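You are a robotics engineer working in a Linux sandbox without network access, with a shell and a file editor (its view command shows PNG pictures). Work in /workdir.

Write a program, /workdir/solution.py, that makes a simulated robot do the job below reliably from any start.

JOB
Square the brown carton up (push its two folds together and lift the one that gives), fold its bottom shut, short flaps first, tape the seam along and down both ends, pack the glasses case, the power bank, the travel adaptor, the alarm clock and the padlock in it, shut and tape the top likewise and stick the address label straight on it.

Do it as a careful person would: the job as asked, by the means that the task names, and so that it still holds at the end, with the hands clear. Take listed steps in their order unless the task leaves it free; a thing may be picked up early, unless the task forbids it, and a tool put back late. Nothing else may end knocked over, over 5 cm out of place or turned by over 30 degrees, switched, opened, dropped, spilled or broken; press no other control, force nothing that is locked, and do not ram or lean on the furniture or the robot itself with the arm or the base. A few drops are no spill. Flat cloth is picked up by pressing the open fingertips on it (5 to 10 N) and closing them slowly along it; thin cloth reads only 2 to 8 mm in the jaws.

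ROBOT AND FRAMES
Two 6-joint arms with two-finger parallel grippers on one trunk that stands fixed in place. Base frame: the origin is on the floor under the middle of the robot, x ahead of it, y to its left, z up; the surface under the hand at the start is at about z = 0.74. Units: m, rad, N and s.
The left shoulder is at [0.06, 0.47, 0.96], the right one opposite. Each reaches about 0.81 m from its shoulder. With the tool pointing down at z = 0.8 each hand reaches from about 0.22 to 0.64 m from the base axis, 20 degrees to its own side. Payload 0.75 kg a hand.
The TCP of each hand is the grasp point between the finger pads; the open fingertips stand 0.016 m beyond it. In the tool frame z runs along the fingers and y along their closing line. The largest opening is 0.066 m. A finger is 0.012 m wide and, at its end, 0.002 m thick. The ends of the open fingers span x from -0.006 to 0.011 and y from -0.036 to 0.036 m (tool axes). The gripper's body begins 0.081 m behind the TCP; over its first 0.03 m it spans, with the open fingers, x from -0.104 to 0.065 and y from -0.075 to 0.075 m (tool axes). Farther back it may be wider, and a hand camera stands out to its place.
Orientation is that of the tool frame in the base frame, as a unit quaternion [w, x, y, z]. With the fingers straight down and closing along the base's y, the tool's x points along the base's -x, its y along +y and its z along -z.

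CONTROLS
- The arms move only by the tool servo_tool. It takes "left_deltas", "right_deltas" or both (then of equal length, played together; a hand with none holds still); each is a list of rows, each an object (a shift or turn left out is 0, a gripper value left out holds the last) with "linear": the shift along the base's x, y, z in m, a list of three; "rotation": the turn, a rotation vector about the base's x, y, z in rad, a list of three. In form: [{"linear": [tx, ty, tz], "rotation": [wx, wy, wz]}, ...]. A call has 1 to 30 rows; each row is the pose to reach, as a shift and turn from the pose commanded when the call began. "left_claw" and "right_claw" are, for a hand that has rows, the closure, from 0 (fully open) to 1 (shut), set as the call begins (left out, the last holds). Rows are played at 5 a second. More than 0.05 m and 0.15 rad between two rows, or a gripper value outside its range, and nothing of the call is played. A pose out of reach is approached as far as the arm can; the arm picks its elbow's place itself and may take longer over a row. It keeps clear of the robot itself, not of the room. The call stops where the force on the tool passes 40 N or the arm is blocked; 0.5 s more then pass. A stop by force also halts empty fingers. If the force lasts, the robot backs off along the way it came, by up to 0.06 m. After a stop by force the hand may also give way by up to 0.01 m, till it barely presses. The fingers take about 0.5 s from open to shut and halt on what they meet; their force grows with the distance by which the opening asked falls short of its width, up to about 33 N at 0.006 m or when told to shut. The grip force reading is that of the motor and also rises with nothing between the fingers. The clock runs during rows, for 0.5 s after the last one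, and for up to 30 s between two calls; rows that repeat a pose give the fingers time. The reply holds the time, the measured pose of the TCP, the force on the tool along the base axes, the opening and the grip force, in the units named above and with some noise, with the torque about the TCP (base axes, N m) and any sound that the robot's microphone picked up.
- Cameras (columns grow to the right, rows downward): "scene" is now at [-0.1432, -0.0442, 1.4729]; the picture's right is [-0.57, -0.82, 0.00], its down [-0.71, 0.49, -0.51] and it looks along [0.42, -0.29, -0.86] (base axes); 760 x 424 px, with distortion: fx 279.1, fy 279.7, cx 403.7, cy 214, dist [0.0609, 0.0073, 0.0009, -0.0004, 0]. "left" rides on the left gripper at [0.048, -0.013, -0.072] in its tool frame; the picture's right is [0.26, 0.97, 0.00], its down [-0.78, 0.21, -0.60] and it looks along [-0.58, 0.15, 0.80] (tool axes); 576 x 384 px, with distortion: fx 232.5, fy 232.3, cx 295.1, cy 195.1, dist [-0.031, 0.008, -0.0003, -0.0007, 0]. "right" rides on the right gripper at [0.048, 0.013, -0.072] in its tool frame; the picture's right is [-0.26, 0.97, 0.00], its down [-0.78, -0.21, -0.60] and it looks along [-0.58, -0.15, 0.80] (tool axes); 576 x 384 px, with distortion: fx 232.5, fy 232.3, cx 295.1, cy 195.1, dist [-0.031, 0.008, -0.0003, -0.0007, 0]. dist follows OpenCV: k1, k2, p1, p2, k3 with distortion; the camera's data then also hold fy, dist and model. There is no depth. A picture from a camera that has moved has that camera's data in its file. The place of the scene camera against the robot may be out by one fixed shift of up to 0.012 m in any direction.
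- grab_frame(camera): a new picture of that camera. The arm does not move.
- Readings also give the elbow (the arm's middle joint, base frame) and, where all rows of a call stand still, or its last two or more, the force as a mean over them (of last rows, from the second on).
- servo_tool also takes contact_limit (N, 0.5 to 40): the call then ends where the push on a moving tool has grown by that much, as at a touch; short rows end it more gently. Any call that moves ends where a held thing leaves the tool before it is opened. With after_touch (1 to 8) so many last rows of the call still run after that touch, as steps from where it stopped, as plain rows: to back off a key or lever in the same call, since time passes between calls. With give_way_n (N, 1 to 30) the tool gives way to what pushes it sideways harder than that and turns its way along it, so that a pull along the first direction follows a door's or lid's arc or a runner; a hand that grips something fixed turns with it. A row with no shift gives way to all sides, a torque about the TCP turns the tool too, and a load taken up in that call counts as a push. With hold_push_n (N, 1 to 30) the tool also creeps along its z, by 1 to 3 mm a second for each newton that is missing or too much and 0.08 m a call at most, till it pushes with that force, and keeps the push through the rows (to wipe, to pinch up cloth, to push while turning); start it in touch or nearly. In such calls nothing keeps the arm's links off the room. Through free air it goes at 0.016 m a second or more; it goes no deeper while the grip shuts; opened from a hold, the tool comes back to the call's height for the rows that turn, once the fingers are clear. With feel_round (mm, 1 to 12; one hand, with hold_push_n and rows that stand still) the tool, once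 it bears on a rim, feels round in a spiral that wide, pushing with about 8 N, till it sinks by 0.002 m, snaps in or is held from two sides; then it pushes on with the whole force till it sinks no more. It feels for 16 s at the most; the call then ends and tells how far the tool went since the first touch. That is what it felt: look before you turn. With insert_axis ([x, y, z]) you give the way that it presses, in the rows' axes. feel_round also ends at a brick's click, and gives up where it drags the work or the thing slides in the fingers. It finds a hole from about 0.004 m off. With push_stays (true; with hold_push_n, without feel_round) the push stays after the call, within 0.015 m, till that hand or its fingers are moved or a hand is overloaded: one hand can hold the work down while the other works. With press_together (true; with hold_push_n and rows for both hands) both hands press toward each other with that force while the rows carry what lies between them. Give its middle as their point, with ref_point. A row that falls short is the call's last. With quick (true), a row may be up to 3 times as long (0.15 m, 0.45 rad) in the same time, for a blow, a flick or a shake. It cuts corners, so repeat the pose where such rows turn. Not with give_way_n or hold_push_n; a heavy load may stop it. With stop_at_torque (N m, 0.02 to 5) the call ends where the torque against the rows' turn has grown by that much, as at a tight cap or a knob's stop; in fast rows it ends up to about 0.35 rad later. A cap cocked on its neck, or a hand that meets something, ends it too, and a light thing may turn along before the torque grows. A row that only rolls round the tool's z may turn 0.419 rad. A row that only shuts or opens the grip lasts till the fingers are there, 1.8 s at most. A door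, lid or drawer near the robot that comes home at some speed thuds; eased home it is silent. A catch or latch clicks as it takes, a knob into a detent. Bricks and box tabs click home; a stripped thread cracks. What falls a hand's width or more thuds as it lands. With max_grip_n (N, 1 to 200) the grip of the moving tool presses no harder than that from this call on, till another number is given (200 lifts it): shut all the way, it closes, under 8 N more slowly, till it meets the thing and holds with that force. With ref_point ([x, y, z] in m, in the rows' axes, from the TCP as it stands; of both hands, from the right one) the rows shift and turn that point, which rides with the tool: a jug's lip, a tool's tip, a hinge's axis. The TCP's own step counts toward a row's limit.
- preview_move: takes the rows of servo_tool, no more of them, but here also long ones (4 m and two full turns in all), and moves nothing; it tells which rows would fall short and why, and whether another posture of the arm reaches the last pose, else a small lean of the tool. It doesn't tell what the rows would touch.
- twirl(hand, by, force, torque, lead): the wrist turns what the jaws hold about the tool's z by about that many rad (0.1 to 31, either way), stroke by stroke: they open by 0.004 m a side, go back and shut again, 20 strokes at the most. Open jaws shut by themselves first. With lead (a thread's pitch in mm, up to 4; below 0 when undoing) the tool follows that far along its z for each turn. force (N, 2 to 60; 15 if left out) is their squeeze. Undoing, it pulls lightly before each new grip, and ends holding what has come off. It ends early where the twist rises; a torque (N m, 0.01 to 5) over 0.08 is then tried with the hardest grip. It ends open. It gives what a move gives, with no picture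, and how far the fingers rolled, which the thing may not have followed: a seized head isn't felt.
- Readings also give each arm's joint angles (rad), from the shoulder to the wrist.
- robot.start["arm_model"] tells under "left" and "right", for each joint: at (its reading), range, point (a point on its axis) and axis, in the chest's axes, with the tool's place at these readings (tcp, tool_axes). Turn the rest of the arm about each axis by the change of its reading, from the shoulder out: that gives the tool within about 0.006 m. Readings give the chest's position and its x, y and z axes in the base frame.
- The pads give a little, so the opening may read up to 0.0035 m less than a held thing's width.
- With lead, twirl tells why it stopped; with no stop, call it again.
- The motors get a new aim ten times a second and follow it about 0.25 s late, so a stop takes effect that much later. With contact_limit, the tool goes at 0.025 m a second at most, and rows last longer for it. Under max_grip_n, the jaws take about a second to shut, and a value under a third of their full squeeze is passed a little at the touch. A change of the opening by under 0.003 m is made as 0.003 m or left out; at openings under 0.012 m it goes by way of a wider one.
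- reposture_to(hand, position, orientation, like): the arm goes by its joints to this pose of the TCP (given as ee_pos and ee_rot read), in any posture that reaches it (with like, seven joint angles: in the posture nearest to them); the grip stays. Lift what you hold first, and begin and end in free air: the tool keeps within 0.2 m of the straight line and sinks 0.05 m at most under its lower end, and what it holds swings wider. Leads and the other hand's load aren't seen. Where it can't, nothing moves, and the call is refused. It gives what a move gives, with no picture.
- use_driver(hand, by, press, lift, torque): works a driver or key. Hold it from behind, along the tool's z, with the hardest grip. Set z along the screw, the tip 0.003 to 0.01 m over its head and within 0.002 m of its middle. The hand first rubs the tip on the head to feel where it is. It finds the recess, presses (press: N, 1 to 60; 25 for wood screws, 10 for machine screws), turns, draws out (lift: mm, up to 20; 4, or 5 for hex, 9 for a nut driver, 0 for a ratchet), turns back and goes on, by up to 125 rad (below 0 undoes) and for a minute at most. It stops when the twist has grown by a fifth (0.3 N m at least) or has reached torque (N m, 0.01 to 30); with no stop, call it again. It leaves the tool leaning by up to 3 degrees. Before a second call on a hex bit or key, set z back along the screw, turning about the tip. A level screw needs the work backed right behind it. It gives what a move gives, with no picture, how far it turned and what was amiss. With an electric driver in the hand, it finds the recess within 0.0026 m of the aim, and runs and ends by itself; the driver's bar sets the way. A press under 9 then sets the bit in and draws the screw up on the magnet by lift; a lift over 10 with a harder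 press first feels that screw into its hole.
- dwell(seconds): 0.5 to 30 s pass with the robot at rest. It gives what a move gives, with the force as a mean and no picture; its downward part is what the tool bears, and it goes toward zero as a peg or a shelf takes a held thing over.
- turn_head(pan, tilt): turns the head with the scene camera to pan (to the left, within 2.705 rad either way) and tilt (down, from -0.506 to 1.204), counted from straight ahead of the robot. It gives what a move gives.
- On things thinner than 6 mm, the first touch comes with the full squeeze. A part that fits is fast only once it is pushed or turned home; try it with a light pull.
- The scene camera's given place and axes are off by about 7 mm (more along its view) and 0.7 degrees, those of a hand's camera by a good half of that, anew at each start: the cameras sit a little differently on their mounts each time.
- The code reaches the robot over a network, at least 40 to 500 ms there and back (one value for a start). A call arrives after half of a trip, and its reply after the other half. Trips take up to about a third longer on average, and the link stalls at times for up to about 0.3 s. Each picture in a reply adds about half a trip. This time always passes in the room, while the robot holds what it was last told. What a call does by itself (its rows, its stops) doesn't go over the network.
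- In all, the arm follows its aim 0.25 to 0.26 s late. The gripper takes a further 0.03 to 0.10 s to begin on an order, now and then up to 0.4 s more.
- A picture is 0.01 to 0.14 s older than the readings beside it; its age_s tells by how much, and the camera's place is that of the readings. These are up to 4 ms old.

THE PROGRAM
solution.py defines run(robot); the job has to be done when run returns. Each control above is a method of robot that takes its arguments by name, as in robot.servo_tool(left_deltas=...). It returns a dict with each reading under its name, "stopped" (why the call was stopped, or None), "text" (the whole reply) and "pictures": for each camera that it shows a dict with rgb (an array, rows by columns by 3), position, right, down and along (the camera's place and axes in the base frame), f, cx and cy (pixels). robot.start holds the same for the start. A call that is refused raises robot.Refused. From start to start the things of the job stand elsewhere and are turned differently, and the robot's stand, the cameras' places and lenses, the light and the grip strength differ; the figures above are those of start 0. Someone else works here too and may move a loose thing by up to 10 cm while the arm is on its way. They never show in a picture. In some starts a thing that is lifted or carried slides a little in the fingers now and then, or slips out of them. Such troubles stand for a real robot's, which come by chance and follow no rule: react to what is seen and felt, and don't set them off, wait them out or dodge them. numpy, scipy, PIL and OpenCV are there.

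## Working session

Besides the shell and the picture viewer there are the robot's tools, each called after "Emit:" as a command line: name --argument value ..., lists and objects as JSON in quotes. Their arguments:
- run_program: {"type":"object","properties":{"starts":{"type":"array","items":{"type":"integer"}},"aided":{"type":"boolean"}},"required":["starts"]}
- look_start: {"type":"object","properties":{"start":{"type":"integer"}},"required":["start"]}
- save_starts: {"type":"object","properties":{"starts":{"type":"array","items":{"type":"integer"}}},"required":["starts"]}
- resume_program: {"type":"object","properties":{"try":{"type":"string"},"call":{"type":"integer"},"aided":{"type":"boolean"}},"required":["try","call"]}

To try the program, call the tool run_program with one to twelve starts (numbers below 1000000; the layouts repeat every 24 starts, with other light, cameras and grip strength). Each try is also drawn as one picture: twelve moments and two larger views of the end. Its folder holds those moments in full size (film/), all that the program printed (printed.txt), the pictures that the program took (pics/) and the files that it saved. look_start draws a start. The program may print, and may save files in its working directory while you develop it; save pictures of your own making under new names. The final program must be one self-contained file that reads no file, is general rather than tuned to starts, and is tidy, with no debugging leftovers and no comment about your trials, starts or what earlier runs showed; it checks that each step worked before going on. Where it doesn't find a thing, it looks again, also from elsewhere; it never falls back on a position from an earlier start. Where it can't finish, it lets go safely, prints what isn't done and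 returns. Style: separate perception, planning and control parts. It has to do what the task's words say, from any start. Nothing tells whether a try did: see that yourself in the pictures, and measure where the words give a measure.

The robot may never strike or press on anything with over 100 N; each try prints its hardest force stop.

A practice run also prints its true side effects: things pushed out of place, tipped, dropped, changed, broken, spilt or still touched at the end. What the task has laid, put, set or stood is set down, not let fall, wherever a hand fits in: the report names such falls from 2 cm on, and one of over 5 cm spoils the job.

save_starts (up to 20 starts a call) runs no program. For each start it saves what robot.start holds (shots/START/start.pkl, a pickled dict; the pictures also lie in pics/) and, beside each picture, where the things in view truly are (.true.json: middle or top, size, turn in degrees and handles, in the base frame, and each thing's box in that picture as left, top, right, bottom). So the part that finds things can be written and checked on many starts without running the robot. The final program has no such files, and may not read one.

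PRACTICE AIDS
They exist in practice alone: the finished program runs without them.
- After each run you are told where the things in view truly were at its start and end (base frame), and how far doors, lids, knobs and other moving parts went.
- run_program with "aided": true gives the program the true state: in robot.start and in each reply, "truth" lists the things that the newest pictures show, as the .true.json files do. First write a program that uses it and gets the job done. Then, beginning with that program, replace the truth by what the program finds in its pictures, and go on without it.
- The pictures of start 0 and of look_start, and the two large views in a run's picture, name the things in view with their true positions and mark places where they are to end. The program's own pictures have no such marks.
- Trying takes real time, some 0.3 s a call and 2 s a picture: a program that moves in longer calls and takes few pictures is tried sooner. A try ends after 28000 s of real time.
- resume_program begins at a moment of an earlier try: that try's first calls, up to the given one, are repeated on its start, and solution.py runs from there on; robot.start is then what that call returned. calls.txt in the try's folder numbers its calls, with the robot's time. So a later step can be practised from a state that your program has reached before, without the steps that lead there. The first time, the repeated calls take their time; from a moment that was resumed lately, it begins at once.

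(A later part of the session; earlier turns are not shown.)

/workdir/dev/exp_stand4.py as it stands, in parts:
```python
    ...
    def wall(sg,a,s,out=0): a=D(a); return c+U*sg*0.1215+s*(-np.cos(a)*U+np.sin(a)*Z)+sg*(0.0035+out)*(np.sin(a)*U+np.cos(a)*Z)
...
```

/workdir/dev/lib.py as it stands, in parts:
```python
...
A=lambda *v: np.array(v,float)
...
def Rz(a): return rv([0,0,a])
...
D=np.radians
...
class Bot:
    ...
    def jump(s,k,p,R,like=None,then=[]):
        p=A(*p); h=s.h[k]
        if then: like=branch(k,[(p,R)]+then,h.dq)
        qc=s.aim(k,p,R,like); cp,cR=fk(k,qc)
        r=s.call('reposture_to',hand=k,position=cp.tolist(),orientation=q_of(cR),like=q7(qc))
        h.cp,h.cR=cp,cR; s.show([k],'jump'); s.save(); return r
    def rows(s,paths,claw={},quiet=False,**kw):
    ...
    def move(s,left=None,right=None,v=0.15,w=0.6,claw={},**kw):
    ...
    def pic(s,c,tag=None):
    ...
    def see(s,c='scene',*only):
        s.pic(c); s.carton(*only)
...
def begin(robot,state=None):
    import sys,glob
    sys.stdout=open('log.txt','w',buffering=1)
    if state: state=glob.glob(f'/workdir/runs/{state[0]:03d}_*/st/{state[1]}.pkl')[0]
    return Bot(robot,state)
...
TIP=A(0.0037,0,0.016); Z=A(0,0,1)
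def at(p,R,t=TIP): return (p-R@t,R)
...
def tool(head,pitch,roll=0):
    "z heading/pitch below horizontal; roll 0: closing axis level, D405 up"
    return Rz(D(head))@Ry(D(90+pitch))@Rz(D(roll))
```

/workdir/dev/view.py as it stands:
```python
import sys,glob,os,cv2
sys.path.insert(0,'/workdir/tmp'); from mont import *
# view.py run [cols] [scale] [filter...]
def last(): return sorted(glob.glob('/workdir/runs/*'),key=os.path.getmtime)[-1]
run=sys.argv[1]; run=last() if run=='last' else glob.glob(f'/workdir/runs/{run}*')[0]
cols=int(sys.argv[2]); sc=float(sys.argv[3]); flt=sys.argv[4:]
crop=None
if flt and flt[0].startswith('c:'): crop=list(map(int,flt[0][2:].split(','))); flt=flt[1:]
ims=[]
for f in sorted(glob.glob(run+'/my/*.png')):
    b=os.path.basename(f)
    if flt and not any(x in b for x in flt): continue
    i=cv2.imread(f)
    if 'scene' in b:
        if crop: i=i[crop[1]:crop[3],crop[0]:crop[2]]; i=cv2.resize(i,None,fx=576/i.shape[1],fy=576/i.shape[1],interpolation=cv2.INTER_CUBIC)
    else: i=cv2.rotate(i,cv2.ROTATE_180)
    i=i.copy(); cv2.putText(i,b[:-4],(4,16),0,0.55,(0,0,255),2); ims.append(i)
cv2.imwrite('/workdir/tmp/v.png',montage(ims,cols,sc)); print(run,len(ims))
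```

View /workdir/tmp/v.png

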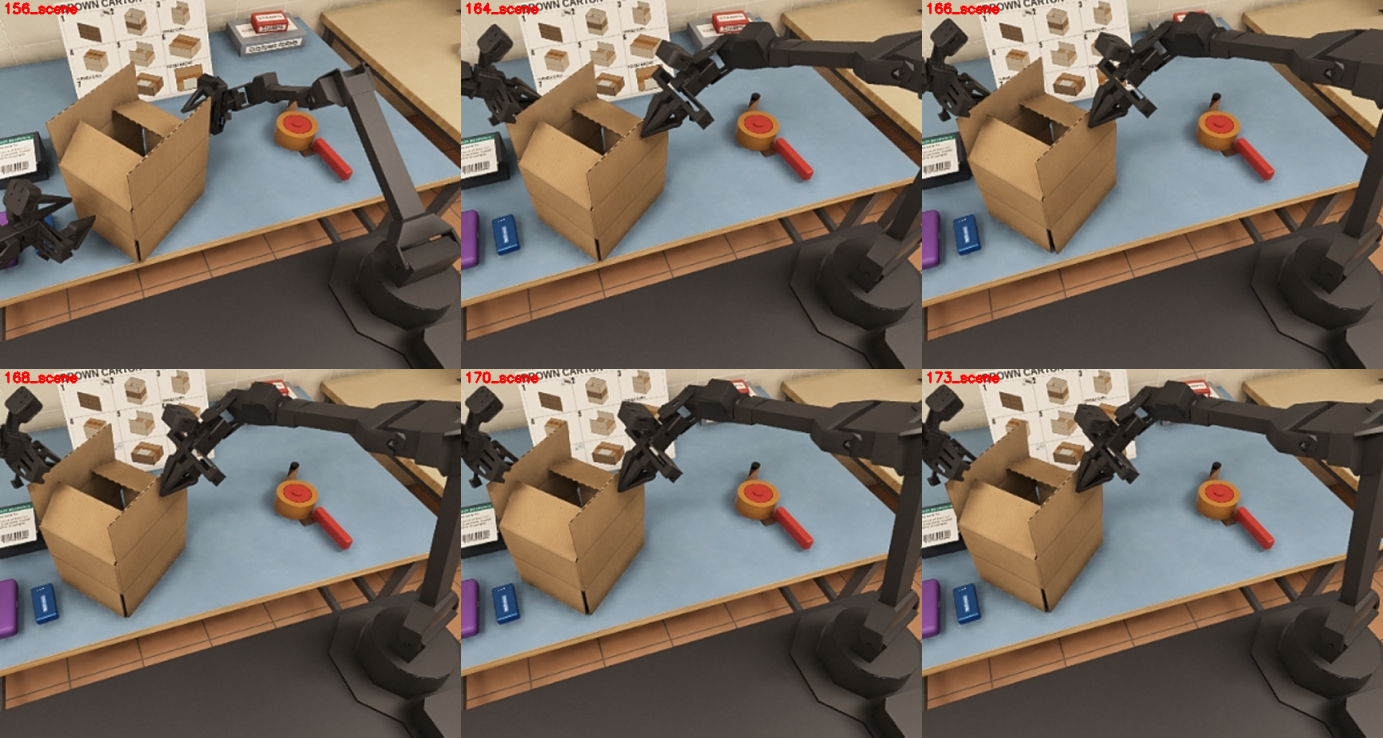

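```bash
cd /workdir
cat >> dev/lib.py <<'E'
def boxpose(b,z):
    t=b.truth['brown carton']; w=t['yaw']+90
    Y=Rz(D(w)); c=A(*t['centre'])+Y[:,0]*0.0958; c[2]=z; return c,w
E
sed -i 's|^Bot.see=.*|Bot.see=lambda s,*a:(call(s,"x"),s.truth.__setitem__("brown carton",eval(os.environ.get("BOX","dict(centre=[0.373,-0.157,0.886],yaw=-54)"))))|' dev/dry
cat > solution.py <<'E'
import sys; sys.path.insert(0,'/workdir/dev')
from lib import *
def run(robot):
    b=begin(robot,(34,112)); HL,HR=b.h['left'],b.h['right']
    def sq(c,w,sg,out):
        Y=Rz(D(w)); return at(c+Y@A(0,sg*(0.125+out),0),Y@(tool(-90,20,0) if sg>0 else tool(68,0,90)))
    c0=A(0.4545,-0.166,0.886); c1=A(0.462,-0.10,0.886)
    for k,sg in(('left',1),('right',-1)):
        p,R=sq(c0,20,sg,0.05); b.jump(k,p,R,then=[sq(c1,35,sg,0)])
    b.move(left=sq(c0,20,1,0),right=sq(c0,20,-1,0),v=0.05)
    U=Rz(D(28))[:,1]; HL.F=-6*U; HR.F=6*U
    b.rows({'left':[sq(c0,20,1,0)]*4,'right':[sq(c0,20,-1,0)]*4})
    P=[(c0+Z*0.012,20),(c1+Z*0.012,35),(c1,35)]
    b.move(left=[sq(c,w,1,0) for c,w in P],right=[sq(c,w,-1,0) for c,w in P],v=0.06)
    HL.F=HR.F=np.zeros(3)
    b.move(left=sq(c1,35,1,0.03),right=sq(c1,35,-1,0.03),v=0.03); b.move(left=sq(c1,35,1,0.06),right=(HR.dp+A(0,-0.05,0),None)); b.see()
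    c,w=boxpose(b,0.934); Y=Rz(D(w)); W=Y[:,0]; U=Y[:,1]; print(c,w)
    def flap(sg,a,r,out=0):
        a=D(a); return c+U*sg*0.1215-Z*0.004+r*(-sg*np.sin(a)*U+np.cos(a)*Z)+(0.0035+out)*(sg*np.cos(a)*U+np.sin(a)*Z)
    def PL(a,out=0): return at(flap(1,a,0.055,out+0.003),Y@tool(-90,np.interp(a,(0,90),(40,55)),0))
    RR=Y@tool(0,76,0); sy=np.sign(RR[:,1]@U)
    def PR(a,out=0): return at(flap(-1,a,np.interp(a,(0,50,90),(0.072,0.075,0.087)),out)-W*0.005,RR,TIP+A(0,-sy*0.0335,0))
    p,R=PL(0,0.03); b.jump('left',p,R,then=[PL(95)]); p,R=PR(0,0.02)
    b.jump('right',HR.dp+Z*0.2,Y@tool(30,40,0)); b.jump('right',p+Z*0.06,R,then=[PR(95)]); b.move(right=(p,R))
    b.move(left=PL(0),right=PR(0),v=0.05); b.see()
    def go(a0,a1):
        aa=np.linspace(a0,a1,max(2,int(abs(a1-a0)/8)+1))[1:]
        b.move(left=[PL(min(1.5*a,100)) for a in aa],right=[PR(a) for a in aa],v=0.05)
    go(0,30); b.see(); HL.F=-Z*4; go(30,62); b.see(); HR.F=-Z*4; go(62,96); b.see(); b.pic('right')
    HL.F=Z*0; HR.F=-Z*6; b.move(left=[(HL.dp+Z*0.06+U*0.03,None),(HL.dp+Z*0.1+U*0.11,None)],right=(None,None),claw={'left':0.85},v=0.08); b.see()
    def FL(a,out=0,r=0.07):
        a_=D(a); p=c+W*0.0945+U*0.07+r*(-np.sin(a_)*W+np.cos(a_)*Z)+(0.0035+out+0.004)*(np.cos(a_)*W+np.sin(a_)*Z)
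        return at(p,Y@tool(-115,np.interp(a,(0,90),(33,48)),0))
    p,R=FL(0,0.025); b.move(left=[(p+U*0.1+Z*0.03,R),(p,R)]); b.move(left=FL(0),v=0.04); b.see()
    b.move(left=[FL(10),FL(25)],v=0.04); b.see(); b.move(left=[FL(35),FL(50)],v=0.04); b.see()
E
dev/dry 2>&1 | tail -4
```

```text
dry ok
```

Emit:
resume_program --try "034_start14" --call 112 --aided true

```text
start 14: the program ran to its end; ended at 203 s after 30 calls; force stops 0; side effects: post carton left bottom is still touched; picture: runs/037_start14/film.png
truly, at the start (base frame, m): brown carton middle [0.497, -0.145, 0.742], turned -90.0 degrees; glasses case middle [0.437, 0.213, 0.757], turned -2.0 degrees; brown carton inside top [0.455, -0.145, 0.841], turned -90.0 degrees; power bank middle [0.427, 0.128, 0.751], turned 3.0 degrees; travel adaptor middle [0.559, 0.03, 0.759], turned -88.0 degrees; alarm clock middle [0.487, 0.043, 0.752], turned -95.0 degrees; padlock middle [0.41, 0.307, 0.749], turned -45.0 degrees; address label middle [0.63, 0.168, 0.815], turned -90.0 degrees; brown carton left bottom flap middle [0.403, -0.117, 0.749], turned to 0.0 degrees (shut 90.0, open 0.0); brown carton front bottom flap middle [0.399, -0.145, 0.742], turned to 0.0 degrees (shut 90.0, open 0.0); label feeder middle [0.648, 0.168, 0.777], turned -90.0 degrees; brown carton left wall middle [0.497, -0.117, 0.749], turned to 2.0 degrees (shut 90.0, open 0.0); brown carton back bottom flap middle [0.399, -0.34, 0.752], turned to 0.0 degrees (shut 90.0, open 0.0); brown carton right bottom flap middle [0.403, -0.368, 0.745], turned to -0.0 degrees (shut 90.0, open 0.0)
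truly, at the end (base frame, m): brown carton middle [0.341, -0.232, 0.892], turned -27.0 degrees; glasses case middle [0.437, 0.213, 0.757], turned -2.0 degrees; brown carton inside top [0.383, -0.142, 0.935], turned -27.0 degrees; power bank middle [0.427, 0.129, 0.751], turned 3.0 degrees; travel adaptor middle [0.592, 0.328, 0.759], turned -90.0 degrees; padlock middle [0.41, 0.307, 0.749], turned -45.0 degrees; address label middle [0.63, 0.168, 0.815], turned -90.0 degrees; brown carton left bottom flap middle [0.29, -0.098, 0.975], turned to 12.8 degrees (shut 90.0, open 0.0); brown carton left wall middle [0.29, -0.095, 0.882], turned to 79.3 degrees (shut 90.0, open 0.0); brown carton back bottom flap middle [0.453, -0.071, 0.995], turned to 0.0 degrees (shut 90.0, open 0.0); brown carton front bottom flap middle [0.332, -0.228, 0.989], turned to -0.4 degrees (shut 90.0, open 0.0); brown carton back wall middle [0.462, -0.074, 0.898], turned to 100.7 degrees (shut 90.0, open 0.0); brown carton right bottom flap middle [0.505, -0.208, 1.001], turned to -0.2 degrees (shut 90.0, open 0.0); brown carton left top flap middle [0.3, -0.099, 0.789], turned to 1.1 degrees (shut 90.0, open 0.0); brown carton right wall middle [0.514, -0.211, 0.908], turned to 79.3 degrees (shut 90.0, open 0.0); brown carton back top flap middle [0.47, -0.082, 0.801], turned to 6.1 degrees (shut 90.0, open 0.0)
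truly, parts that move: brown carton left bottom flap turns from 90 (shut) to 0 (open) degrees: 0 at the start, -6.1 to 12.8 on the way, 12.8 at the end; brown carton front bottom flap turns from 90 (shut) to 0 (open) degrees: 0 at the start, -0.4 to 0.3 on the way, -0.4 at the end; brown carton left wall turns from 90 (shut) to 0 (open) degrees: 2 at the start, 2 to 89.7 on the way, 79.3 at the end; brown carton back bottom flap turns from 90 (shut) to 0 (open) degrees: 0 at the start, 0 to 0 on the way, 0 at the end; brown carton right bottom flap turns from 90 (shut) to 0 (open) degrees: -0 at the start, -0.2 to -0 on the way, -0.2 at the end; brown carton right wall turns from 90 (shut) to 0 (open) degrees: 89.7 at the start, 63.3 to 89.7 on the way, 79.3 at the end; brown carton left top flap turns from 90 (shut) to 0 (open) degrees: -0 at the start, -0 to 1.1 on the way, 1.1 at the end; brown carton right top flap turns from 90 (shut) to 0 (open) degrees: 0.2 at the start, 0.2 to 0.2 on the way, 0.2 at the end
```

```bash
cd /workdir; dev/log 32 | cut -c1-170; python3 dev/view.py last 4 0.65 c:250,40,650,360 scene
```

```text
/workdir/runs/037_start14/
[118 t=171.1] l p=[0.365 0.037 0.895] err=[-0.7 -1.4 0.1] rerr=[-0. -0. 0.1] f=[7. -8.8 -7.5] op=0.066 g=0.2
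[118 t=171.1] r p=[0.558 -0.242 0.889] err=[0.4 0.1 2.7] rerr=[0.1 -0.2 0.1] f=[-13.2 0. 3.9] op=0.066 g=0.1
[119 t=172.3] l p=[0.347 0.062 0.896] err=[-0.9 -1.2 0.6] rerr=[-0.2 -0.1 0.3] f=[5.5 -7.6 -7.] op=0.066 g=0.1
[119 t=172.3] r p=[0.56 -0.295 0.889] err=[1.9 -3. 2.7] rerr=[0.3 -0.4 -0.3] f=[6.3 0.5 -1.7] op=0.066 g=0.1
 T back=116.7 left=63.3 right=63.3 | carton [0.325, -0.202, 0.886] yaw -24.0 tilt 90
[0.364 -0.1145 0.934] 66.0
[121 t=175.8] jump l p=[0.211 -0.046 1.] err=[0.2 -0.1 1.5] rerr=[-0. -0.1 -0.] f=[0.1 11.9 -1.5] op=0.066 g=0.1
[122 t=177.4] jump r p=[0.558 -0.291 1.087] err=[-0.3 0.5 1.4] rerr=[0.1 -0.2 0.1] f=[9.9 0.8 -0.6] op=0.066 g=0.1
[123 t=179.3] jump r p=[0.463 -0.164 1.078] err=[-0.8 1.1 0.] rerr=[0.1 0.2 0.5] f=[15. 10.1 5.2] op=0.066 g=0.0
[124 t=180.7] r p=[0.464 -0.164 1.019] err=[-0.1 0.4 0.4] rerr=[-0.1 -0.2 -0.2] f=[14.6 9.4 2.] op=0.066 g=0.1
[125 t=182.2] l p=[0.238 -0.057 1.] err=[-0.4 1. 1.7] rerr=[0.1 -0.1 0.3] f=[-1.8 12.4 -0.8] op=0.066 g=0.1
[125 t=182.2] r p=[0.447 -0.157 1.018] err=[1.2 -0.1 -0.3] rerr=[-0.1 -0.1 0.] f=[12.6 9. 2.5] op=0.066 g=0.0
 T back=116.6 left=63.4 right=63.4 | carton [0.325, -0.201, 0.886] yaw -24.0 tilt 90
[127 t=184.4] l p=[0.277 -0.075 0.991] err=[-0.1 0.4 3.2] rerr=[-0.4 -0.2 -0.3] f=[-2.4 15.6 -2.] op=0.066 g=0.0
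[127 t=184.4] r p=[0.412 -0.141 1.012] err=[0.3 0.7 0.1] rerr=[-0.2 0.1 -0.] f=[10.9 9.2 3.3] op=0.066 g=0.0
 T back=110 frontT=0.3 left=70 right=70 | carton [0.341, -0.219, 0.886] yaw -24.0 tilt 90
[129 t=186.8] l p=[0.292 -0.085 0.946] err=[-5.5 -0.3 -2.4] rerr=[0.3 0.3 -0.1] f=[-5.4 17. -0.1] op=0.066 g=0.1
[129 t=186.8] r p=[0.387 -0.133 0.986] err=[6.9 -5.1 -0.3] rerr=[-0.4 -0. -0.3] f=[11.3 7.2 0.5] op=0.066 g=0.0
 T back=104.9 left=75.1 right=75.1 | carton [0.358, -0.238, 0.886] yaw -22.0 tilt 90
[131 t=189.3] l p=[0.297 -0.083 0.939] err=[-0.5 2. -2.8] rerr=[0.3 0.3 -0.2] f=[-2. 4.7 6.8] op=0.0645 g=0.1
[131 t=189.3] r p=[0.361 -0.113 0.96] err=[-1.4 6.4 19.6] rerr=[2.5 -0.4 -0.8] f=[-0.1 -0.2 32.4] op=0.0651 g=0.1
 T back=104.8 frontT=-1.2 left=75.2 leftB=-6 right=75.2 | carton [0.36, -0.236, 0.886] yaw -22.0 tilt 90
[134 t=193.1] l p=[0.197 -0.041 1.042] err=[-0.2 -0.7 -0.3] rerr=[-0.3 -0. -0.2] f=[1.3 -16.9 2.3] op=0.0102 g=0.1
[134 t=193.1] r p=[0.36 -0.114 0.954] err=[-2.3 5.5 13.2] rerr=[2.3 0.1 -1.7] f=[0.8 1. 26.] op=0.066 g=0.1
 T back=100.7 backT=6.1 frontT=-1.9 left=79.3 leftB=11.7 right=79.3 | carton [0.345, -0.232, 0.892] yaw -26.0 tilt 89
[136 t=196.2] l p=[0.343 0.038 1.016] err=[-1.3 -0.5 -0.1] rerr=[0.2 0. -0.3] f=[-5.7 7.7 0.7] op=0.0102 g=0.0
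[137 t=197.8] l p=[0.333 0.016 1.016] err=[-0.8 0. 0.5] rerr=[-0.1 0. -0.1] f=[-2.6 9.4 0.] op=0.0102 g=0.0
 T back=100.7 backT=6.1 left=79.3 leftB=12.4 leftT=0.8 right=79.3 | carton [0.343, -0.232, 0.892] yaw -27.0 tilt 89
[139 t=199.9] l p=[0.322 -0.012 1.013] err=[0.1 0.5 0.2] rerr=[0.1 -0.2 -0.3] f=[-3.8 9.9 -2.3] op=0.0102 g=0.1
 T back=100.7 backT=6.1 left=79.3 leftB=12.6 leftT=1 right=79.3 | carton [0.342, -0.232, 0.892] yaw -27.0 tilt 89
[141 t=202.0] l p=[0.312 -0.036 1.] err=[-0.4 0.8 1.9] rerr=[-0.1 -0.3 -0.1] f=[-3.1 11. -1.8] op=0.0102 g=0.2
 T back=100.7 left=79.3 leftB=12.8 leftT=1.1 right=79.3 | carton [0.341, -0.232, 0.892] yaw -27.0 tilt 89
/workdir/runs/037_start14 9
```

View /workdir/tmp/v.png

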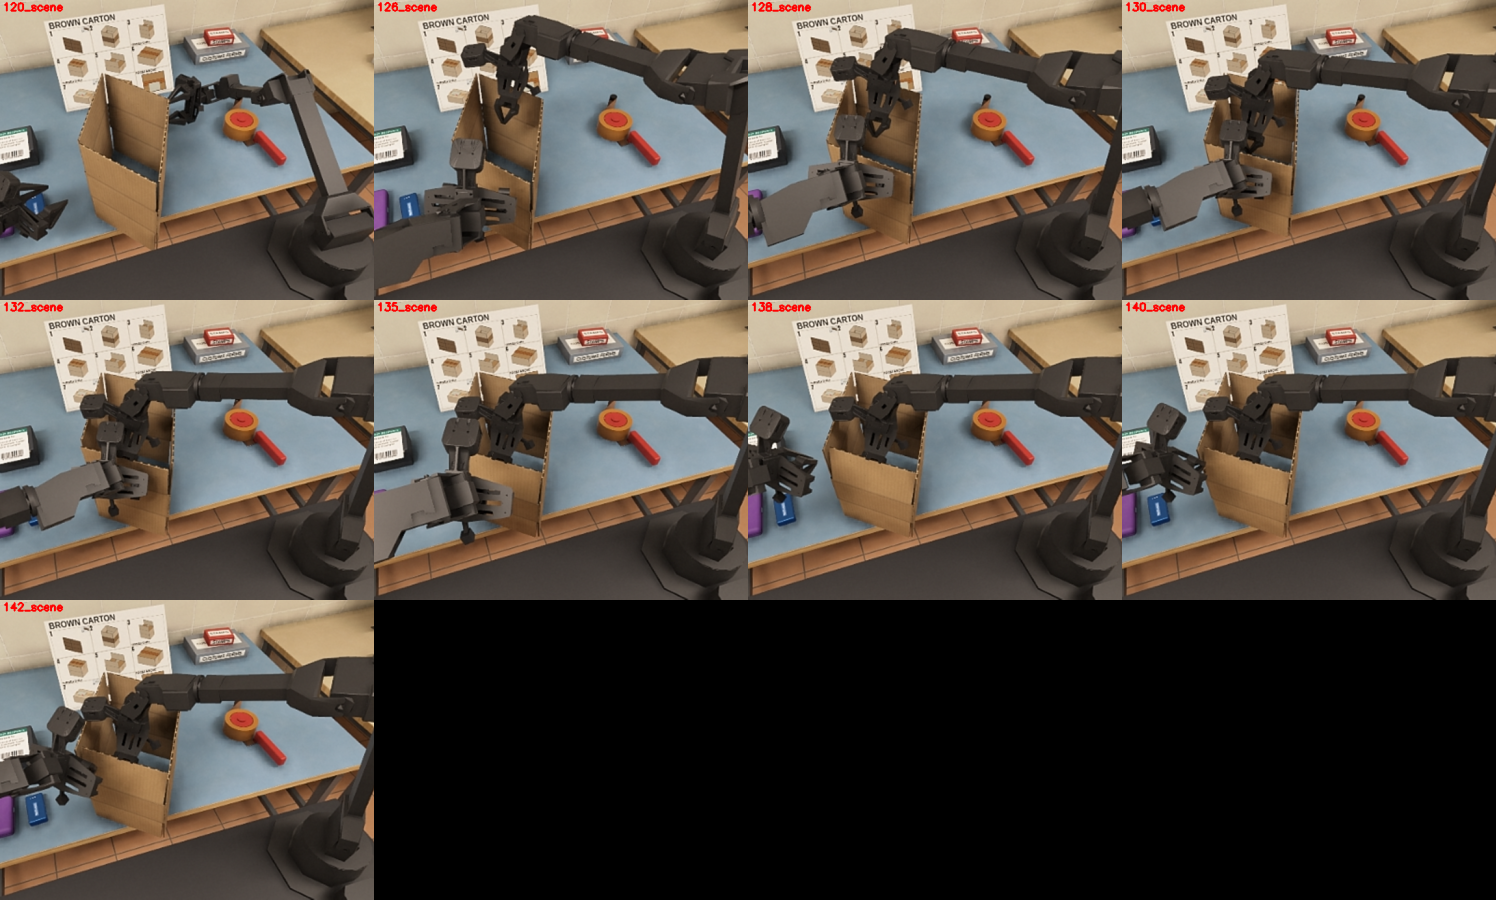

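```bash
cd /workdir; dev/log 70 | head -10 | cut -c1-170; tail -12 runs/034_start14/log.txt | sed 's/  */ /g' | cut -c1-170
```

```text
/workdir/runs/037_start14/
[113 t=161.2] jump l p=[0.39 0.01 0.896] err=[0.2 -1.1 0.7] rerr=[-0.4 -0.2 -0.2] f=[6.6 -6.8 -8.5] op=0.066 g=0.2
[114 t=163.0] jump r p=[0.517 -0.347 0.887] err=[-0.2 -0.2 1.1] rerr=[0.3 0.1 0.2] f=[10.8 -1.7 -8.6] op=0.066 g=0.1
[115 t=164.8] l p=[0.409 -0.032 0.895] err=[2. 3.1 -0.2] rerr=[0.1 -0.2 0.2] f=[-8. 11.4 3.5] op=0.066 g=0.1
[115 t=164.8] r p=[0.504 -0.306 0.887] err=[3.2 -6.4 0.7] rerr=[0.2 -0.1 -1.] f=[9.3 -2.3 -7.3] op=0.066 g=0.0
[116 t=166.4] l p=[0.406 -0.037 0.897] err=[-0.6 -1.7 2.4] rerr=[-0. -0.2 -0.2] f=[-6.1 8.2 1.7] op=0.066 g=0.0
[116 t=166.4] r p=[0.495 -0.29 0.886] err=[-5.3 9.4 0.4] rerr=[-0. -0.2 1.3] f=[9.5 -1.2 -9.1] op=0.066 g=0.1
[117 t=169.3] l p=[0.382 0.009 0.901] err=[-0.5 -4.3 6.4] rerr=[-0.6 -0.6 -0.2] f=[1.9 -0.7 4.2] op=0.066 g=0.0
[117 t=169.3] r p=[0.531 -0.203 0.89] err=[-9.7 14.5 3.5] rerr=[0.1 -0.1 2.1] f=[-11.9 -1.7 4.9] op=0.0657 g=0.1
[118 t=171.1] l p=[0.365 0.037 0.895] err=[-0.7 -1.4 0.1] rerr=[-0. -0. 0.1] f=[7. -8.8 -7.5] op=0.066 g=0.2
[105 t=153.2] rows l p=[ 0.437 -0.022 0.901] err=[4. 4.2 1.9] rerr=[ 0.1 -0.4 0.4] f=[-0.7 6.9 2.4] op=0.066 g=0.0
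[105 t=153.2] rows r p=[ 0.536 -0.292 0.898] err=[ 2.4 -2.2 3. ] rerr=[ 0.3 -0.1 -0.2] f=[-9.5 -7.1 4.9] op=0.066 g=0.1
 T back=88.9 backB=0 left=91.1 leftB=-0 leftT=-0 right=91.1 rightB=0 rightT=0.2 | carton [0.367, -0.203, 0.897] yaw -71.0 tilt 90
[107 t=154.9] rows l p=[ 0.435 -0.023 0.89 ] err=[1.7 3.3 3. ] rerr=[-0.1 -0.3 0.5] f=[-11.2 16.6 5.7] op=0.066 g=0.0
[107 t=154.9] rows r p=[ 0.535 -0.293 0.888] err=[ 1.4 -3.2 4.6] rerr=[0.2 0. 0.1] f=[-8.6 -7.9 7.6] op=0.0657 g=0.0
 T back=89 backB=0 left=91 leftB=-0 leftT=-0 right=91 rightB=0 rightT=0.2 | carton [0.365, -0.203, 0.887] yaw -71.0 tilt 90
[109 t=157.1] rows l p=[ 0.426 -0.008 0.885] err=[-0.3 -0.5 -1.6] rerr=[-0.1 -0.1 -0. ] f=[ 6.7 -8.6 -9.1] op=0.066 g=0.0
[109 t=157.1] rows r p=[ 0.54 -0.309 0.885] err=[ 0.2 -0.8 1.7] rerr=[ 0.1 -0.2 -0.2] f=[-13.9 0.9 5.5] op=0.066 g=0.0
 T back=90.3 backB=0 left=89.7 leftB=-0 leftT=-0 right=89.7 rightB=0 rightT=0.2 | carton [0.361, -0.2, 0.886] yaw -70.0 tilt 90
[111 t=159.2] rows l p=[0.419 0.011 0.886] err=[-0.7 -1.1 -0.3] rerr=[-0.2 -0.1 -0.1] f=[ 7.4 -7.5 -9.6] op=0.066 g=0.0
[111 t=159.2] rows r p=[ 0.547 -0.327 0.885] err=[0.2 0.7 2.5] rerr=[ 0.3 -0.4 0.1] f=[-14.6 1.4 4.9] op=0.066 g=0.1
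 T back=90.3 backB=0 backT=0.2 left=89.7 leftB=-0 leftT=-0 right=89.7 rightB=0 rightT=0.2 | carton [0.361, -0.2, 0.886] yaw -70.0 tilt 90
```

```bash
cd /workdir; python3 - <<'E'
s=open('solution.py').read()
i=s.index("    def sq("); j=s.index("    c,w=boxpose")
s=s[:i]+"    b.see()\n"+s[j:]
s=s.replace("p,R=PL(0,0.03); b.jump('left',p,R,then=[PL(95)]); p,R=PR(0,0.02)\n    b.jump('right',HR.dp+Z*0.2,Y@tool(30,40,0));","b.move(left=(HL.dp+U*0.06,None),right=(HR.dp-U*0.06,None)); p,R=PL(0,0.07); b.jump('left',p,R,then=[PL(95)]); p,R=PR(0,0.02)\n    b.jump('right',HR.dp+Z*0.24,Y@tool(30,40,0));")
s=s.replace("U*0.07+r*","U*0.09+r*").replace("tool(-115,","tool(-112,")
open('solution.py','w').write(s)
E
BOX="dict(centre=[0.361,-0.2,0.886],yaw=-70)" dev/dry 2>&1 | tail -4
```

```text
  File "/workdir/dev/lib.py", line 61, in near
    if not s: raise ValueError(f'no ik {h} {p} {R[:,2]}')
              ^^^^^^^^^^^^^^^^^^^^^^^^^^^^^^^^^^^^^^^^^^^
ValueError: no ik right [ 0.5674 -0.3836  0.883 ] [-0.342   0.9397 -0.    ]
```

Emit:
resume_program --try "034_start14" --call 112 --aided true

```text
start 14: the program crashed; ended at 160 s after 1 calls; force stops 0; side effects: none; picture: runs/038_start14/film.png
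truly, at the start (base frame, m): brown carton middle [0.497, -0.145, 0.742], turned -90.0 degrees; glasses case middle [0.437, 0.213, 0.757], turned -2.0 degrees; brown carton inside top [0.455, -0.145, 0.841], turned -90.0 degrees; power bank middle [0.427, 0.128, 0.751], turned 3.0 degrees; travel adaptor middle [0.559, 0.03, 0.759], turned -88.0 degrees; alarm clock middle [0.487, 0.043, 0.752], turned -95.0 degrees; padlock middle [0.41, 0.307, 0.749], turned -45.0 degrees; address label middle [0.63, 0.168, 0.815], turned -90.0 degrees; brown carton left bottom flap middle [0.403, -0.117, 0.749], turned to 0.0 degrees (shut 90.0, open 0.0); brown carton front bottom flap middle [0.399, -0.145, 0.742], turned to 0.0 degrees (shut 90.0, open 0.0); label feeder middle [0.648, 0.168, 0.777], turned -90.0 degrees; brown carton left wall middle [0.497, -0.117, 0.749], turned to 2.0 degrees (shut 90.0, open 0.0); brown carton back bottom flap middle [0.399, -0.34, 0.752], turned to 0.0 degrees (shut 90.0, open 0.0); brown carton right bottom flap middle [0.403, -0.368, 0.745], turned to -0.0 degrees (shut 90.0, open 0.0)
truly, at the end (base frame, m): brown carton middle [0.361, -0.2, 0.886], turned -70.0 degrees; glasses case middle [0.437, 0.213, 0.757], turned -2.0 degrees; brown carton inside top [0.455, -0.166, 0.929], turned -70.0 degrees; power bank middle [0.427, 0.129, 0.751], turned 3.0 degrees; travel adaptor middle [0.592, 0.328, 0.759], turned -90.0 degrees; padlock middle [0.41, 0.307, 0.749], turned -45.0 degrees; address label middle [0.63, 0.168, 0.815], turned -90.0 degrees; brown carton left wall middle [0.411, -0.047, 0.886], turned to 89.7 degrees (shut 90.0, open 0.0); brown carton right wall middle [0.498, -0.285, 0.886], turned to 89.7 degrees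 (shut 90.0, open 0.0); brown carton left bottom flap middle [0.411, -0.047, 0.98], turned to -0.0 degrees (shut 90.0, open 0.0); brown carton left top flap middle [0.411, -0.047, 0.793], turned to -0.0 degrees (shut 90.0, open 0.0); brown carton right top flap middle [0.498, -0.285, 0.793], turned to 0.2 degrees (shut 90.0, open 0.0); brown carton right bottom flap middle [0.498, -0.285, 0.98], turned to 0.0 degrees (shut 90.0, open 0.0); brown carton back wall middle [0.548, -0.132, 0.886], turned to 90.3 degrees (shut 90.0, open 0.0); brown carton back bottom flap middle [0.548, -0.132, 0.984], turned to 0.0 degrees (shut 90.0, open 0.0); brown carton back top flap middle [0.548, -0.132, 0.789], turned to 0.2 degrees (shut 90.0, open 0.0)
truly, parts that move: brown carton left bottom flap turns from 90 (shut) to 0 (open) degrees: 0 at the start, 0 to 0 on the way, -0 at the end; brown carton front bottom flap turns from 90 (shut) to 0 (open) degrees: 0 at the start, 0 to 0 on the way, 0 at the end; brown carton left wall turns from 90 (shut) to 0 (open) degrees: 2 at the start, 2 to 89.7 on the way, 89.7 at the end; brown carton back bottom flap turns from 90 (shut) to 0 (open) degrees: 0 at the start, 0 to 0 on the way, 0 at the end; brown carton right bottom flap turns from 90 (shut) to 0 (open) degrees: -0 at the start, -0 to -0 on the way, 0 at the end; brown carton right wall turns from 90 (shut) to 0 (open) degrees: 89.7 at the start, 89.7 to 89.7 on the way, 89.7 at the end; brown carton left top flap turns from 90 (shut) to 0 (open) degrees: -0 at the start, -0 to -0 on the way, -0 at the end; brown carton right top flap turns from 90 (shut) to 0 (open) degrees: 0.2 at the start, 0.2 to 0.2 on the way, 0.2 at the end
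Traceback (most recent call last):
  File "solution.py", line 12, in run
    b.move(left=(HL.dp+U*0.06,None),right=(HR.dp-U*0.06,None)); p,R=PL(0,0.07); b.jump('left',p,R,then=[PL(95)]); p,R=PR(0,0.02)
    ~~~~~~^^^^^^^^^^^^^^^^^^^^^^^^^^^^^^^^^^^^^^^^^^^^^^^^^^^^
  File "/workdir/dev/lib.py", line 167, in move
    return s.rows(paths,claw,**kw)
           ~~~~~~^^^^^^^^^^^^^^^^^
  File "/workdir/dev/lib.py", line 136, in rows
    h=s.h[k]; v=[fk(k,s.aim(k,A(*p),R)) for p,R in (v+[v[-1]]*(n-len(v)))[i:i+30]]
                      ~~~~~^^^^^^^^^^^
  File "/workdir/dev/lib.py", line 115, in aim
    h=s.h[k]; q=near(k,p,R,h.dq) if q is None else q
                ~~~~^^^^^^^^^^^^
  File "/workdir/dev/lib.py", line 61, in near
    if not s: raise ValueError(f'no ik {h} {p} {R[:,2]}')
              ^^^^^^^^^^^^^^^^^^^^^^^^^^^^^^^^^^^^^^^^^^^
ValueError: no ik right [ 0.5674 -0.3836  0.883 ] [-0.342   0.9397 -0.    ]
```

```bash
cd /workdir; dev/log 32 ' T |STOP' | cut -c1-170; python3 dev/view.py last 4 0.65 c:250,40,650,360
```

```text
/workdir/runs/038_start14/
 T back=90.3 left=89.7 right=89.7 | carton [0.361, -0.2, 0.886] yaw -70.0 tilt 90
                      ~~~~~^^^^^^^^^^^
  File "/workdir/dev/lib.py", line 115, in aim
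    h=s.h[k]; q=near(k,p,R,h.dq) if q is None else q
                ~~~~^^^^^^^^^^^^
  File "/workdir/dev/lib.py", line 61, in near
    if not s: raise ValueError(f'no ik {h} {p} {R[:,2]}')
              ^^^^^^^^^^^^^^^^^^^^^^^^^^^^^^^^^^^^^^^^^^^
ValueError: no ik right [ 0.5674 -0.3836  0.883 ] [-0.342   0.9397 -0.    ]
/workdir/runs/038_start14 1
```

View /workdir/tmp/v.png

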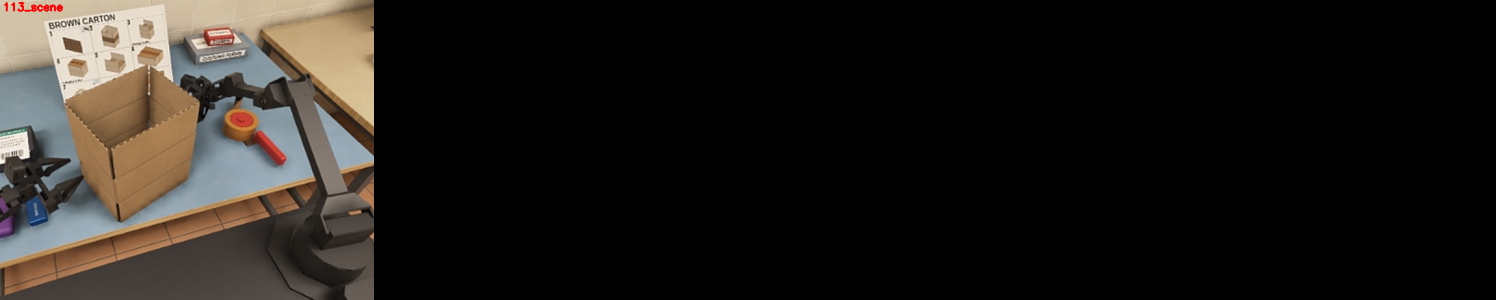

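```bash
cd /workdir; sed -i 's/right=(HR.dp-U\*0.06,None)); p,R=PL/right=(HR.dp-U*0.06-W*0.04,Y@tool(60,10,0))); p,R=PL/' solution.py
BOX="dict(centre=[0.361,-0.2,0.886],yaw=-70)" dev/dry 2>&1 | tail -4
```

```text
  File "/workdir/dev/lib.py", line 61, in near
    if not s: raise ValueError(f'no ik {h} {p} {R[:,2]}')
              ^^^^^^^^^^^^^^^^^^^^^^^^^^^^^^^^^^^^^^^^^^^
ValueError: no ik left [ 0.54   -0.0278  1.0158] [-0.0293 -0.8382 -0.5446]
```

```bash
cd /workdir; sed -i 's/U\*0.09+r\*/U*0.10+r*/; s/tool(-112,np.interp(a,(0,90),(33,48))/tool(-106,np.interp(a,(0,90),(22,45))/' solution.py
BOX="dict(centre=[0.361,-0.2,0.886],yaw=-70)" dev/dry 2>&1 | tail -4
```

```text
dry ok
```

Emit:
resume_program --try "034_start14" --call 112 --aided true

```text
start 14: the program ran to its end; ended at 195 s after 24 calls; force stops 0; side effects: post carton left bottom is still touched; post carton right bottom is still touched; post carton back bottom is still touched; picture: runs/039_start14/film.png
truly, at the start (base frame, m): brown carton middle [0.497, -0.145, 0.742], turned -90.0 degrees; glasses case middle [0.437, 0.213, 0.757], turned -2.0 degrees; brown carton inside top [0.455, -0.145, 0.841], turned -90.0 degrees; power bank middle [0.427, 0.128, 0.751], turned 3.0 degrees; travel adaptor middle [0.559, 0.03, 0.759], turned -88.0 degrees; alarm clock middle [0.487, 0.043, 0.752], turned -95.0 degrees; padlock middle [0.41, 0.307, 0.749], turned -45.0 degrees; address label middle [0.63, 0.168, 0.815], turned -90.0 degrees; brown carton left bottom flap middle [0.403, -0.117, 0.749], turned to 0.0 degrees (shut 90.0, open 0.0); brown carton front bottom flap middle [0.399, -0.145, 0.742], turned to 0.0 degrees (shut 90.0, open 0.0); label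 feeder middle [0.648, 0.168, 0.777], turned -90.0 degrees; brown carton left wall middle [0.497, -0.117, 0.749], turned to 2.0 degrees (shut 90.0, open 0.0); brown carton back bottom flap middle [0.399, -0.34, 0.752], turned to 0.0 degrees (shut 90.0, open 0.0); brown carton right bottom flap middle [0.403, -0.368, 0.745], turned to -0.0 degrees (shut 90.0, open 0.0)
truly, at the end (base frame, m): brown carton middle [0.352, -0.205, 0.886], turned -66.0 degrees; glasses case middle [0.437, 0.213, 0.757], turned -2.0 degrees; brown carton inside top [0.443, -0.165, 0.929], turned -66.0 degrees; power bank middle [0.427, 0.129, 0.751], turned 3.0 degrees; travel adaptor middle [0.592, 0.328, 0.759], turned -90.0 degrees; alarm clock middle [0.5, 0.343, 0.752], turned -95.0 degrees; padlock middle [0.41, 0.307, 0.749], turned -45.0 degrees; address label middle [0.63, 0.168, 0.815], turned -90.0 degrees; brown carton right bottom flap middle [0.477, -0.239, 0.924], turned to 97.4 degrees (shut 90.0, open 0.0); brown carton left bottom flap middle [0.411, -0.098, 0.925], turned to 96.6 degrees (shut 90.0, open 0.0); brown carton back bottom flap middle [0.525, -0.136, 0.983], turned to 13.9 degrees (shut 90.0, open 0.0); brown carton front bottom flap middle [0.352, -0.206, 0.984], turned to -0.7 degrees (shut 90.0, open 0.0); brown carton back wall middle [0.536, -0.131, 0.886], turned to 92.0 degrees (shut 90.0, open 0.0); brown carton right wall middle [0.496, -0.284, 0.886], turned to 88.0 degrees (shut 90.0, open 0.0); brown carton left wall middle [0.393, -0.052, 0.886], turned to 88.0 degrees (shut 90.0, open 0.0); brown carton front top flap middle [0.354, -0.204, 0.789], turned to 2.8 degrees (shut 90.0, open 0.0)
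truly, parts that move: brown carton left bottom flap turns from 90 (shut) to 0 (open) degrees: 0 at the start, 0 to 96.6 on the way, 96.6 at the end; brown carton front bottom flap turns from 90 (shut) to 0 (open) degrees: 0 at the start, -0.7 to 0.3 on the way, -0.7 at the end; brown carton left wall turns from 90 (shut) to 0 (open) degrees: 2 at the start, 2 to 89.7 on the way, 88 at the end; brown carton back bottom flap turns from 90 (shut) to 0 (open) degrees: 0 at the start, 0 to 13.9 on the way, 13.9 at the end; brown carton right bottom flap turns from 90 (shut) to 0 (open) degrees: -0 at the start, -0 to 97.4 on the way, 97.4 at the end; brown carton right wall turns from 90 (shut) to 0 (open) degrees: 89.7 at the start, 87.9 to 89.7 on the way, 88 at the end; brown carton left top flap turns from 90 (shut) to 0 (open) degrees: -0 at the start, -0 to -0 on the way, -0 at the end; brown carton right top flap turns from 90 (shut) to 0 (open) degrees: 0.2 at the start, 0.2 to 0.2 on the way, 0.2 at the end
```

```bash
cd /workdir; dev/log 32 ' T |STOP' | cut -c1-170; python3 dev/view.py last 5 0.52 c:250,40,650,360
```

```text
/workdir/runs/039_start14/
 T back=90.3 left=89.7 right=89.7 | carton [0.361, -0.2, 0.886] yaw -70.0 tilt 90
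 T back=90.3 left=89.7 leftB=1.5 right=89.7 | carton [0.362, -0.202, 0.886] yaw -70.0 tilt 90
 T back=91.1 left=88.9 leftB=33.3 right=88.9 rightB=22.6 | carton [0.365, -0.21, 0.887] yaw -69.0 tilt 90
 T back=92 frontB=-0.7 left=88 leftB=82.9 right=88 rightB=56.7 | carton [0.361, -0.205, 0.887] yaw -69.0 tilt 90
 T back=92 frontB=-0.7 left=88 leftB=94.8 right=88 rightB=95.5 | carton [0.36, -0.204, 0.886] yaw -69.0 tilt 90
 T back=92 frontB=-0.7 frontT=2.1 left=88 leftB=95.9 right=88 rightB=96.6 | carton [0.355, -0.204, 0.886] yaw -67.0 tilt 90
 T back=92 frontB=-0.7 frontT=2 left=88 leftB=96.2 right=88 rightB=97 | carton [0.355, -0.204, 0.886] yaw -67.0 tilt 90
 T back=92 backB=7.5 frontB=-0.7 frontT=2 left=88 leftB=96.5 right=88 rightB=97.2 | carton [0.354, -0.204, 0.886] yaw -67.0 tilt 90
 T back=92 backB=13.9 frontB=-0.7 frontT=2.8 left=88 leftB=96.6 right=88 rightB=97.4 | carton [0.352, -0.205, 0.886] yaw -66.0 tilt 90
/workdir/runs/039_start14 10
```

View /workdir/tmp/v.png

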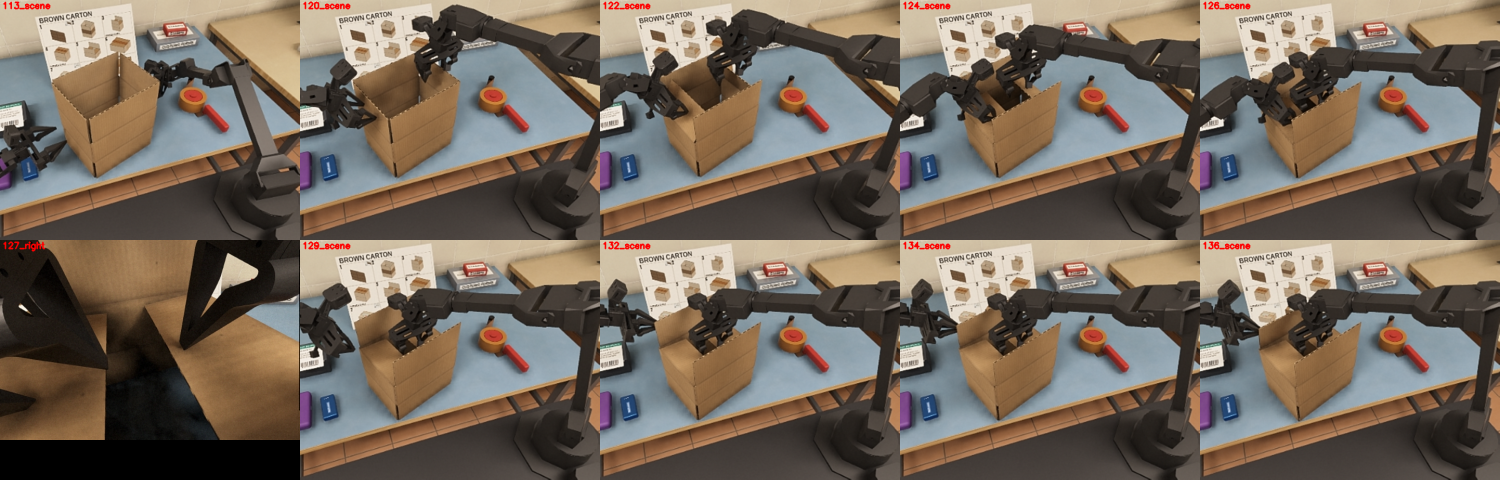

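```bash
cd /workdir; dev/log 14 | cut -c1-170; python3 dev/view.py last 2 1.2 c:330,110,520,290 132 136
```

```text
/workdir/runs/039_start14/
 T back=92 frontB=-0.7 left=88 leftB=82.9 right=88 rightB=56.7 | carton [0.361, -0.205, 0.887] yaw -69.0 tilt 90
[125 t=181.7] l p=[0.432 -0.097 0.945] err=[5.5 2.6 2.5] rerr=[-0. -0.5 0.3] f=[3.9 -3.9 9.1] op=0.066 g=0.0
[125 t=181.7] r p=[0.451 -0.176 0.94] err=[4.7 -6.2 -0.6] rerr=[-0.5 -0.2 -0.6] f=[1.6 -0.3 7.5] op=0.066 g=0.1
 T back=92 frontB=-0.7 left=88 leftB=94.8 right=88 rightB=95.5 | carton [0.36, -0.204, 0.886] yaw -69.0 tilt 90
[128 t=185.5] l p=[0.389 0.002 1.041] err=[0. -2. -1.1] rerr=[-0.1 -0.1 -0.1] f=[10.6 -13.7 2.8] op=0.0099 g=0.0
[128 t=185.5] r p=[0.448 -0.172 0.939] err=[1.2 -1.6 -2.1] rerr=[-0.2 -0.1 -0.1] f=[0.8 0.4 7.2] op=0.066 g=0.1
 T back=92 frontB=-0.7 frontT=2.1 left=88 leftB=95.9 right=88 rightB=96.6 | carton [0.355, -0.204, 0.886] yaw -67.0 tilt 90
[130 t=188.6] l p=[0.533 -0.016 1.016] err=[-2.4 0.1 2.4] rerr=[0. -0.1 -0.3] f=[-15.5 9.7 -1.5] op=0.0099 g=0.0
[131 t=190.2] l p=[0.513 -0.024 1.012] err=[1.1 0.8 -1.2] rerr=[0.2 0.1 0.2] f=[18.6 -12.6 -1.7] op=0.0099 g=0.2
 T back=92 frontB=-0.7 frontT=2 left=88 leftB=96.2 right=88 rightB=97 | carton [0.355, -0.204, 0.886] yaw -67.0 tilt 90
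[133 t=192.3] l p=[0.498 -0.025 1.012] err=[14.8 11.6 0.8] rerr=[-0.3 -0.2 1.6] f=[18.8 -9.8 -0.9] op=0.0093 g=0.2
 T back=92 backB=7.5 frontB=-0.7 frontT=2 left=88 leftB=96.5 right=88 rightB=97.2 | carton [0.354, -0.204, 0.886] yaw -67.0 tilt 90
[135 t=194.4] l p=[0.486 -0.027 1.01] err=[27.3 19.2 13.2] rerr=[-1. -0.9 3.1] f=[10.9 -1.8 2.9] op=0.0087 g=0.1
 T back=92 backB=13.9 frontB=-0.7 frontT=2.8 left=88 leftB=96.6 right=88 rightB=97.4 | carton [0.352, -0.205, 0.886] yaw -66.0 tilt 90
/workdir/runs/039_start14 2
```

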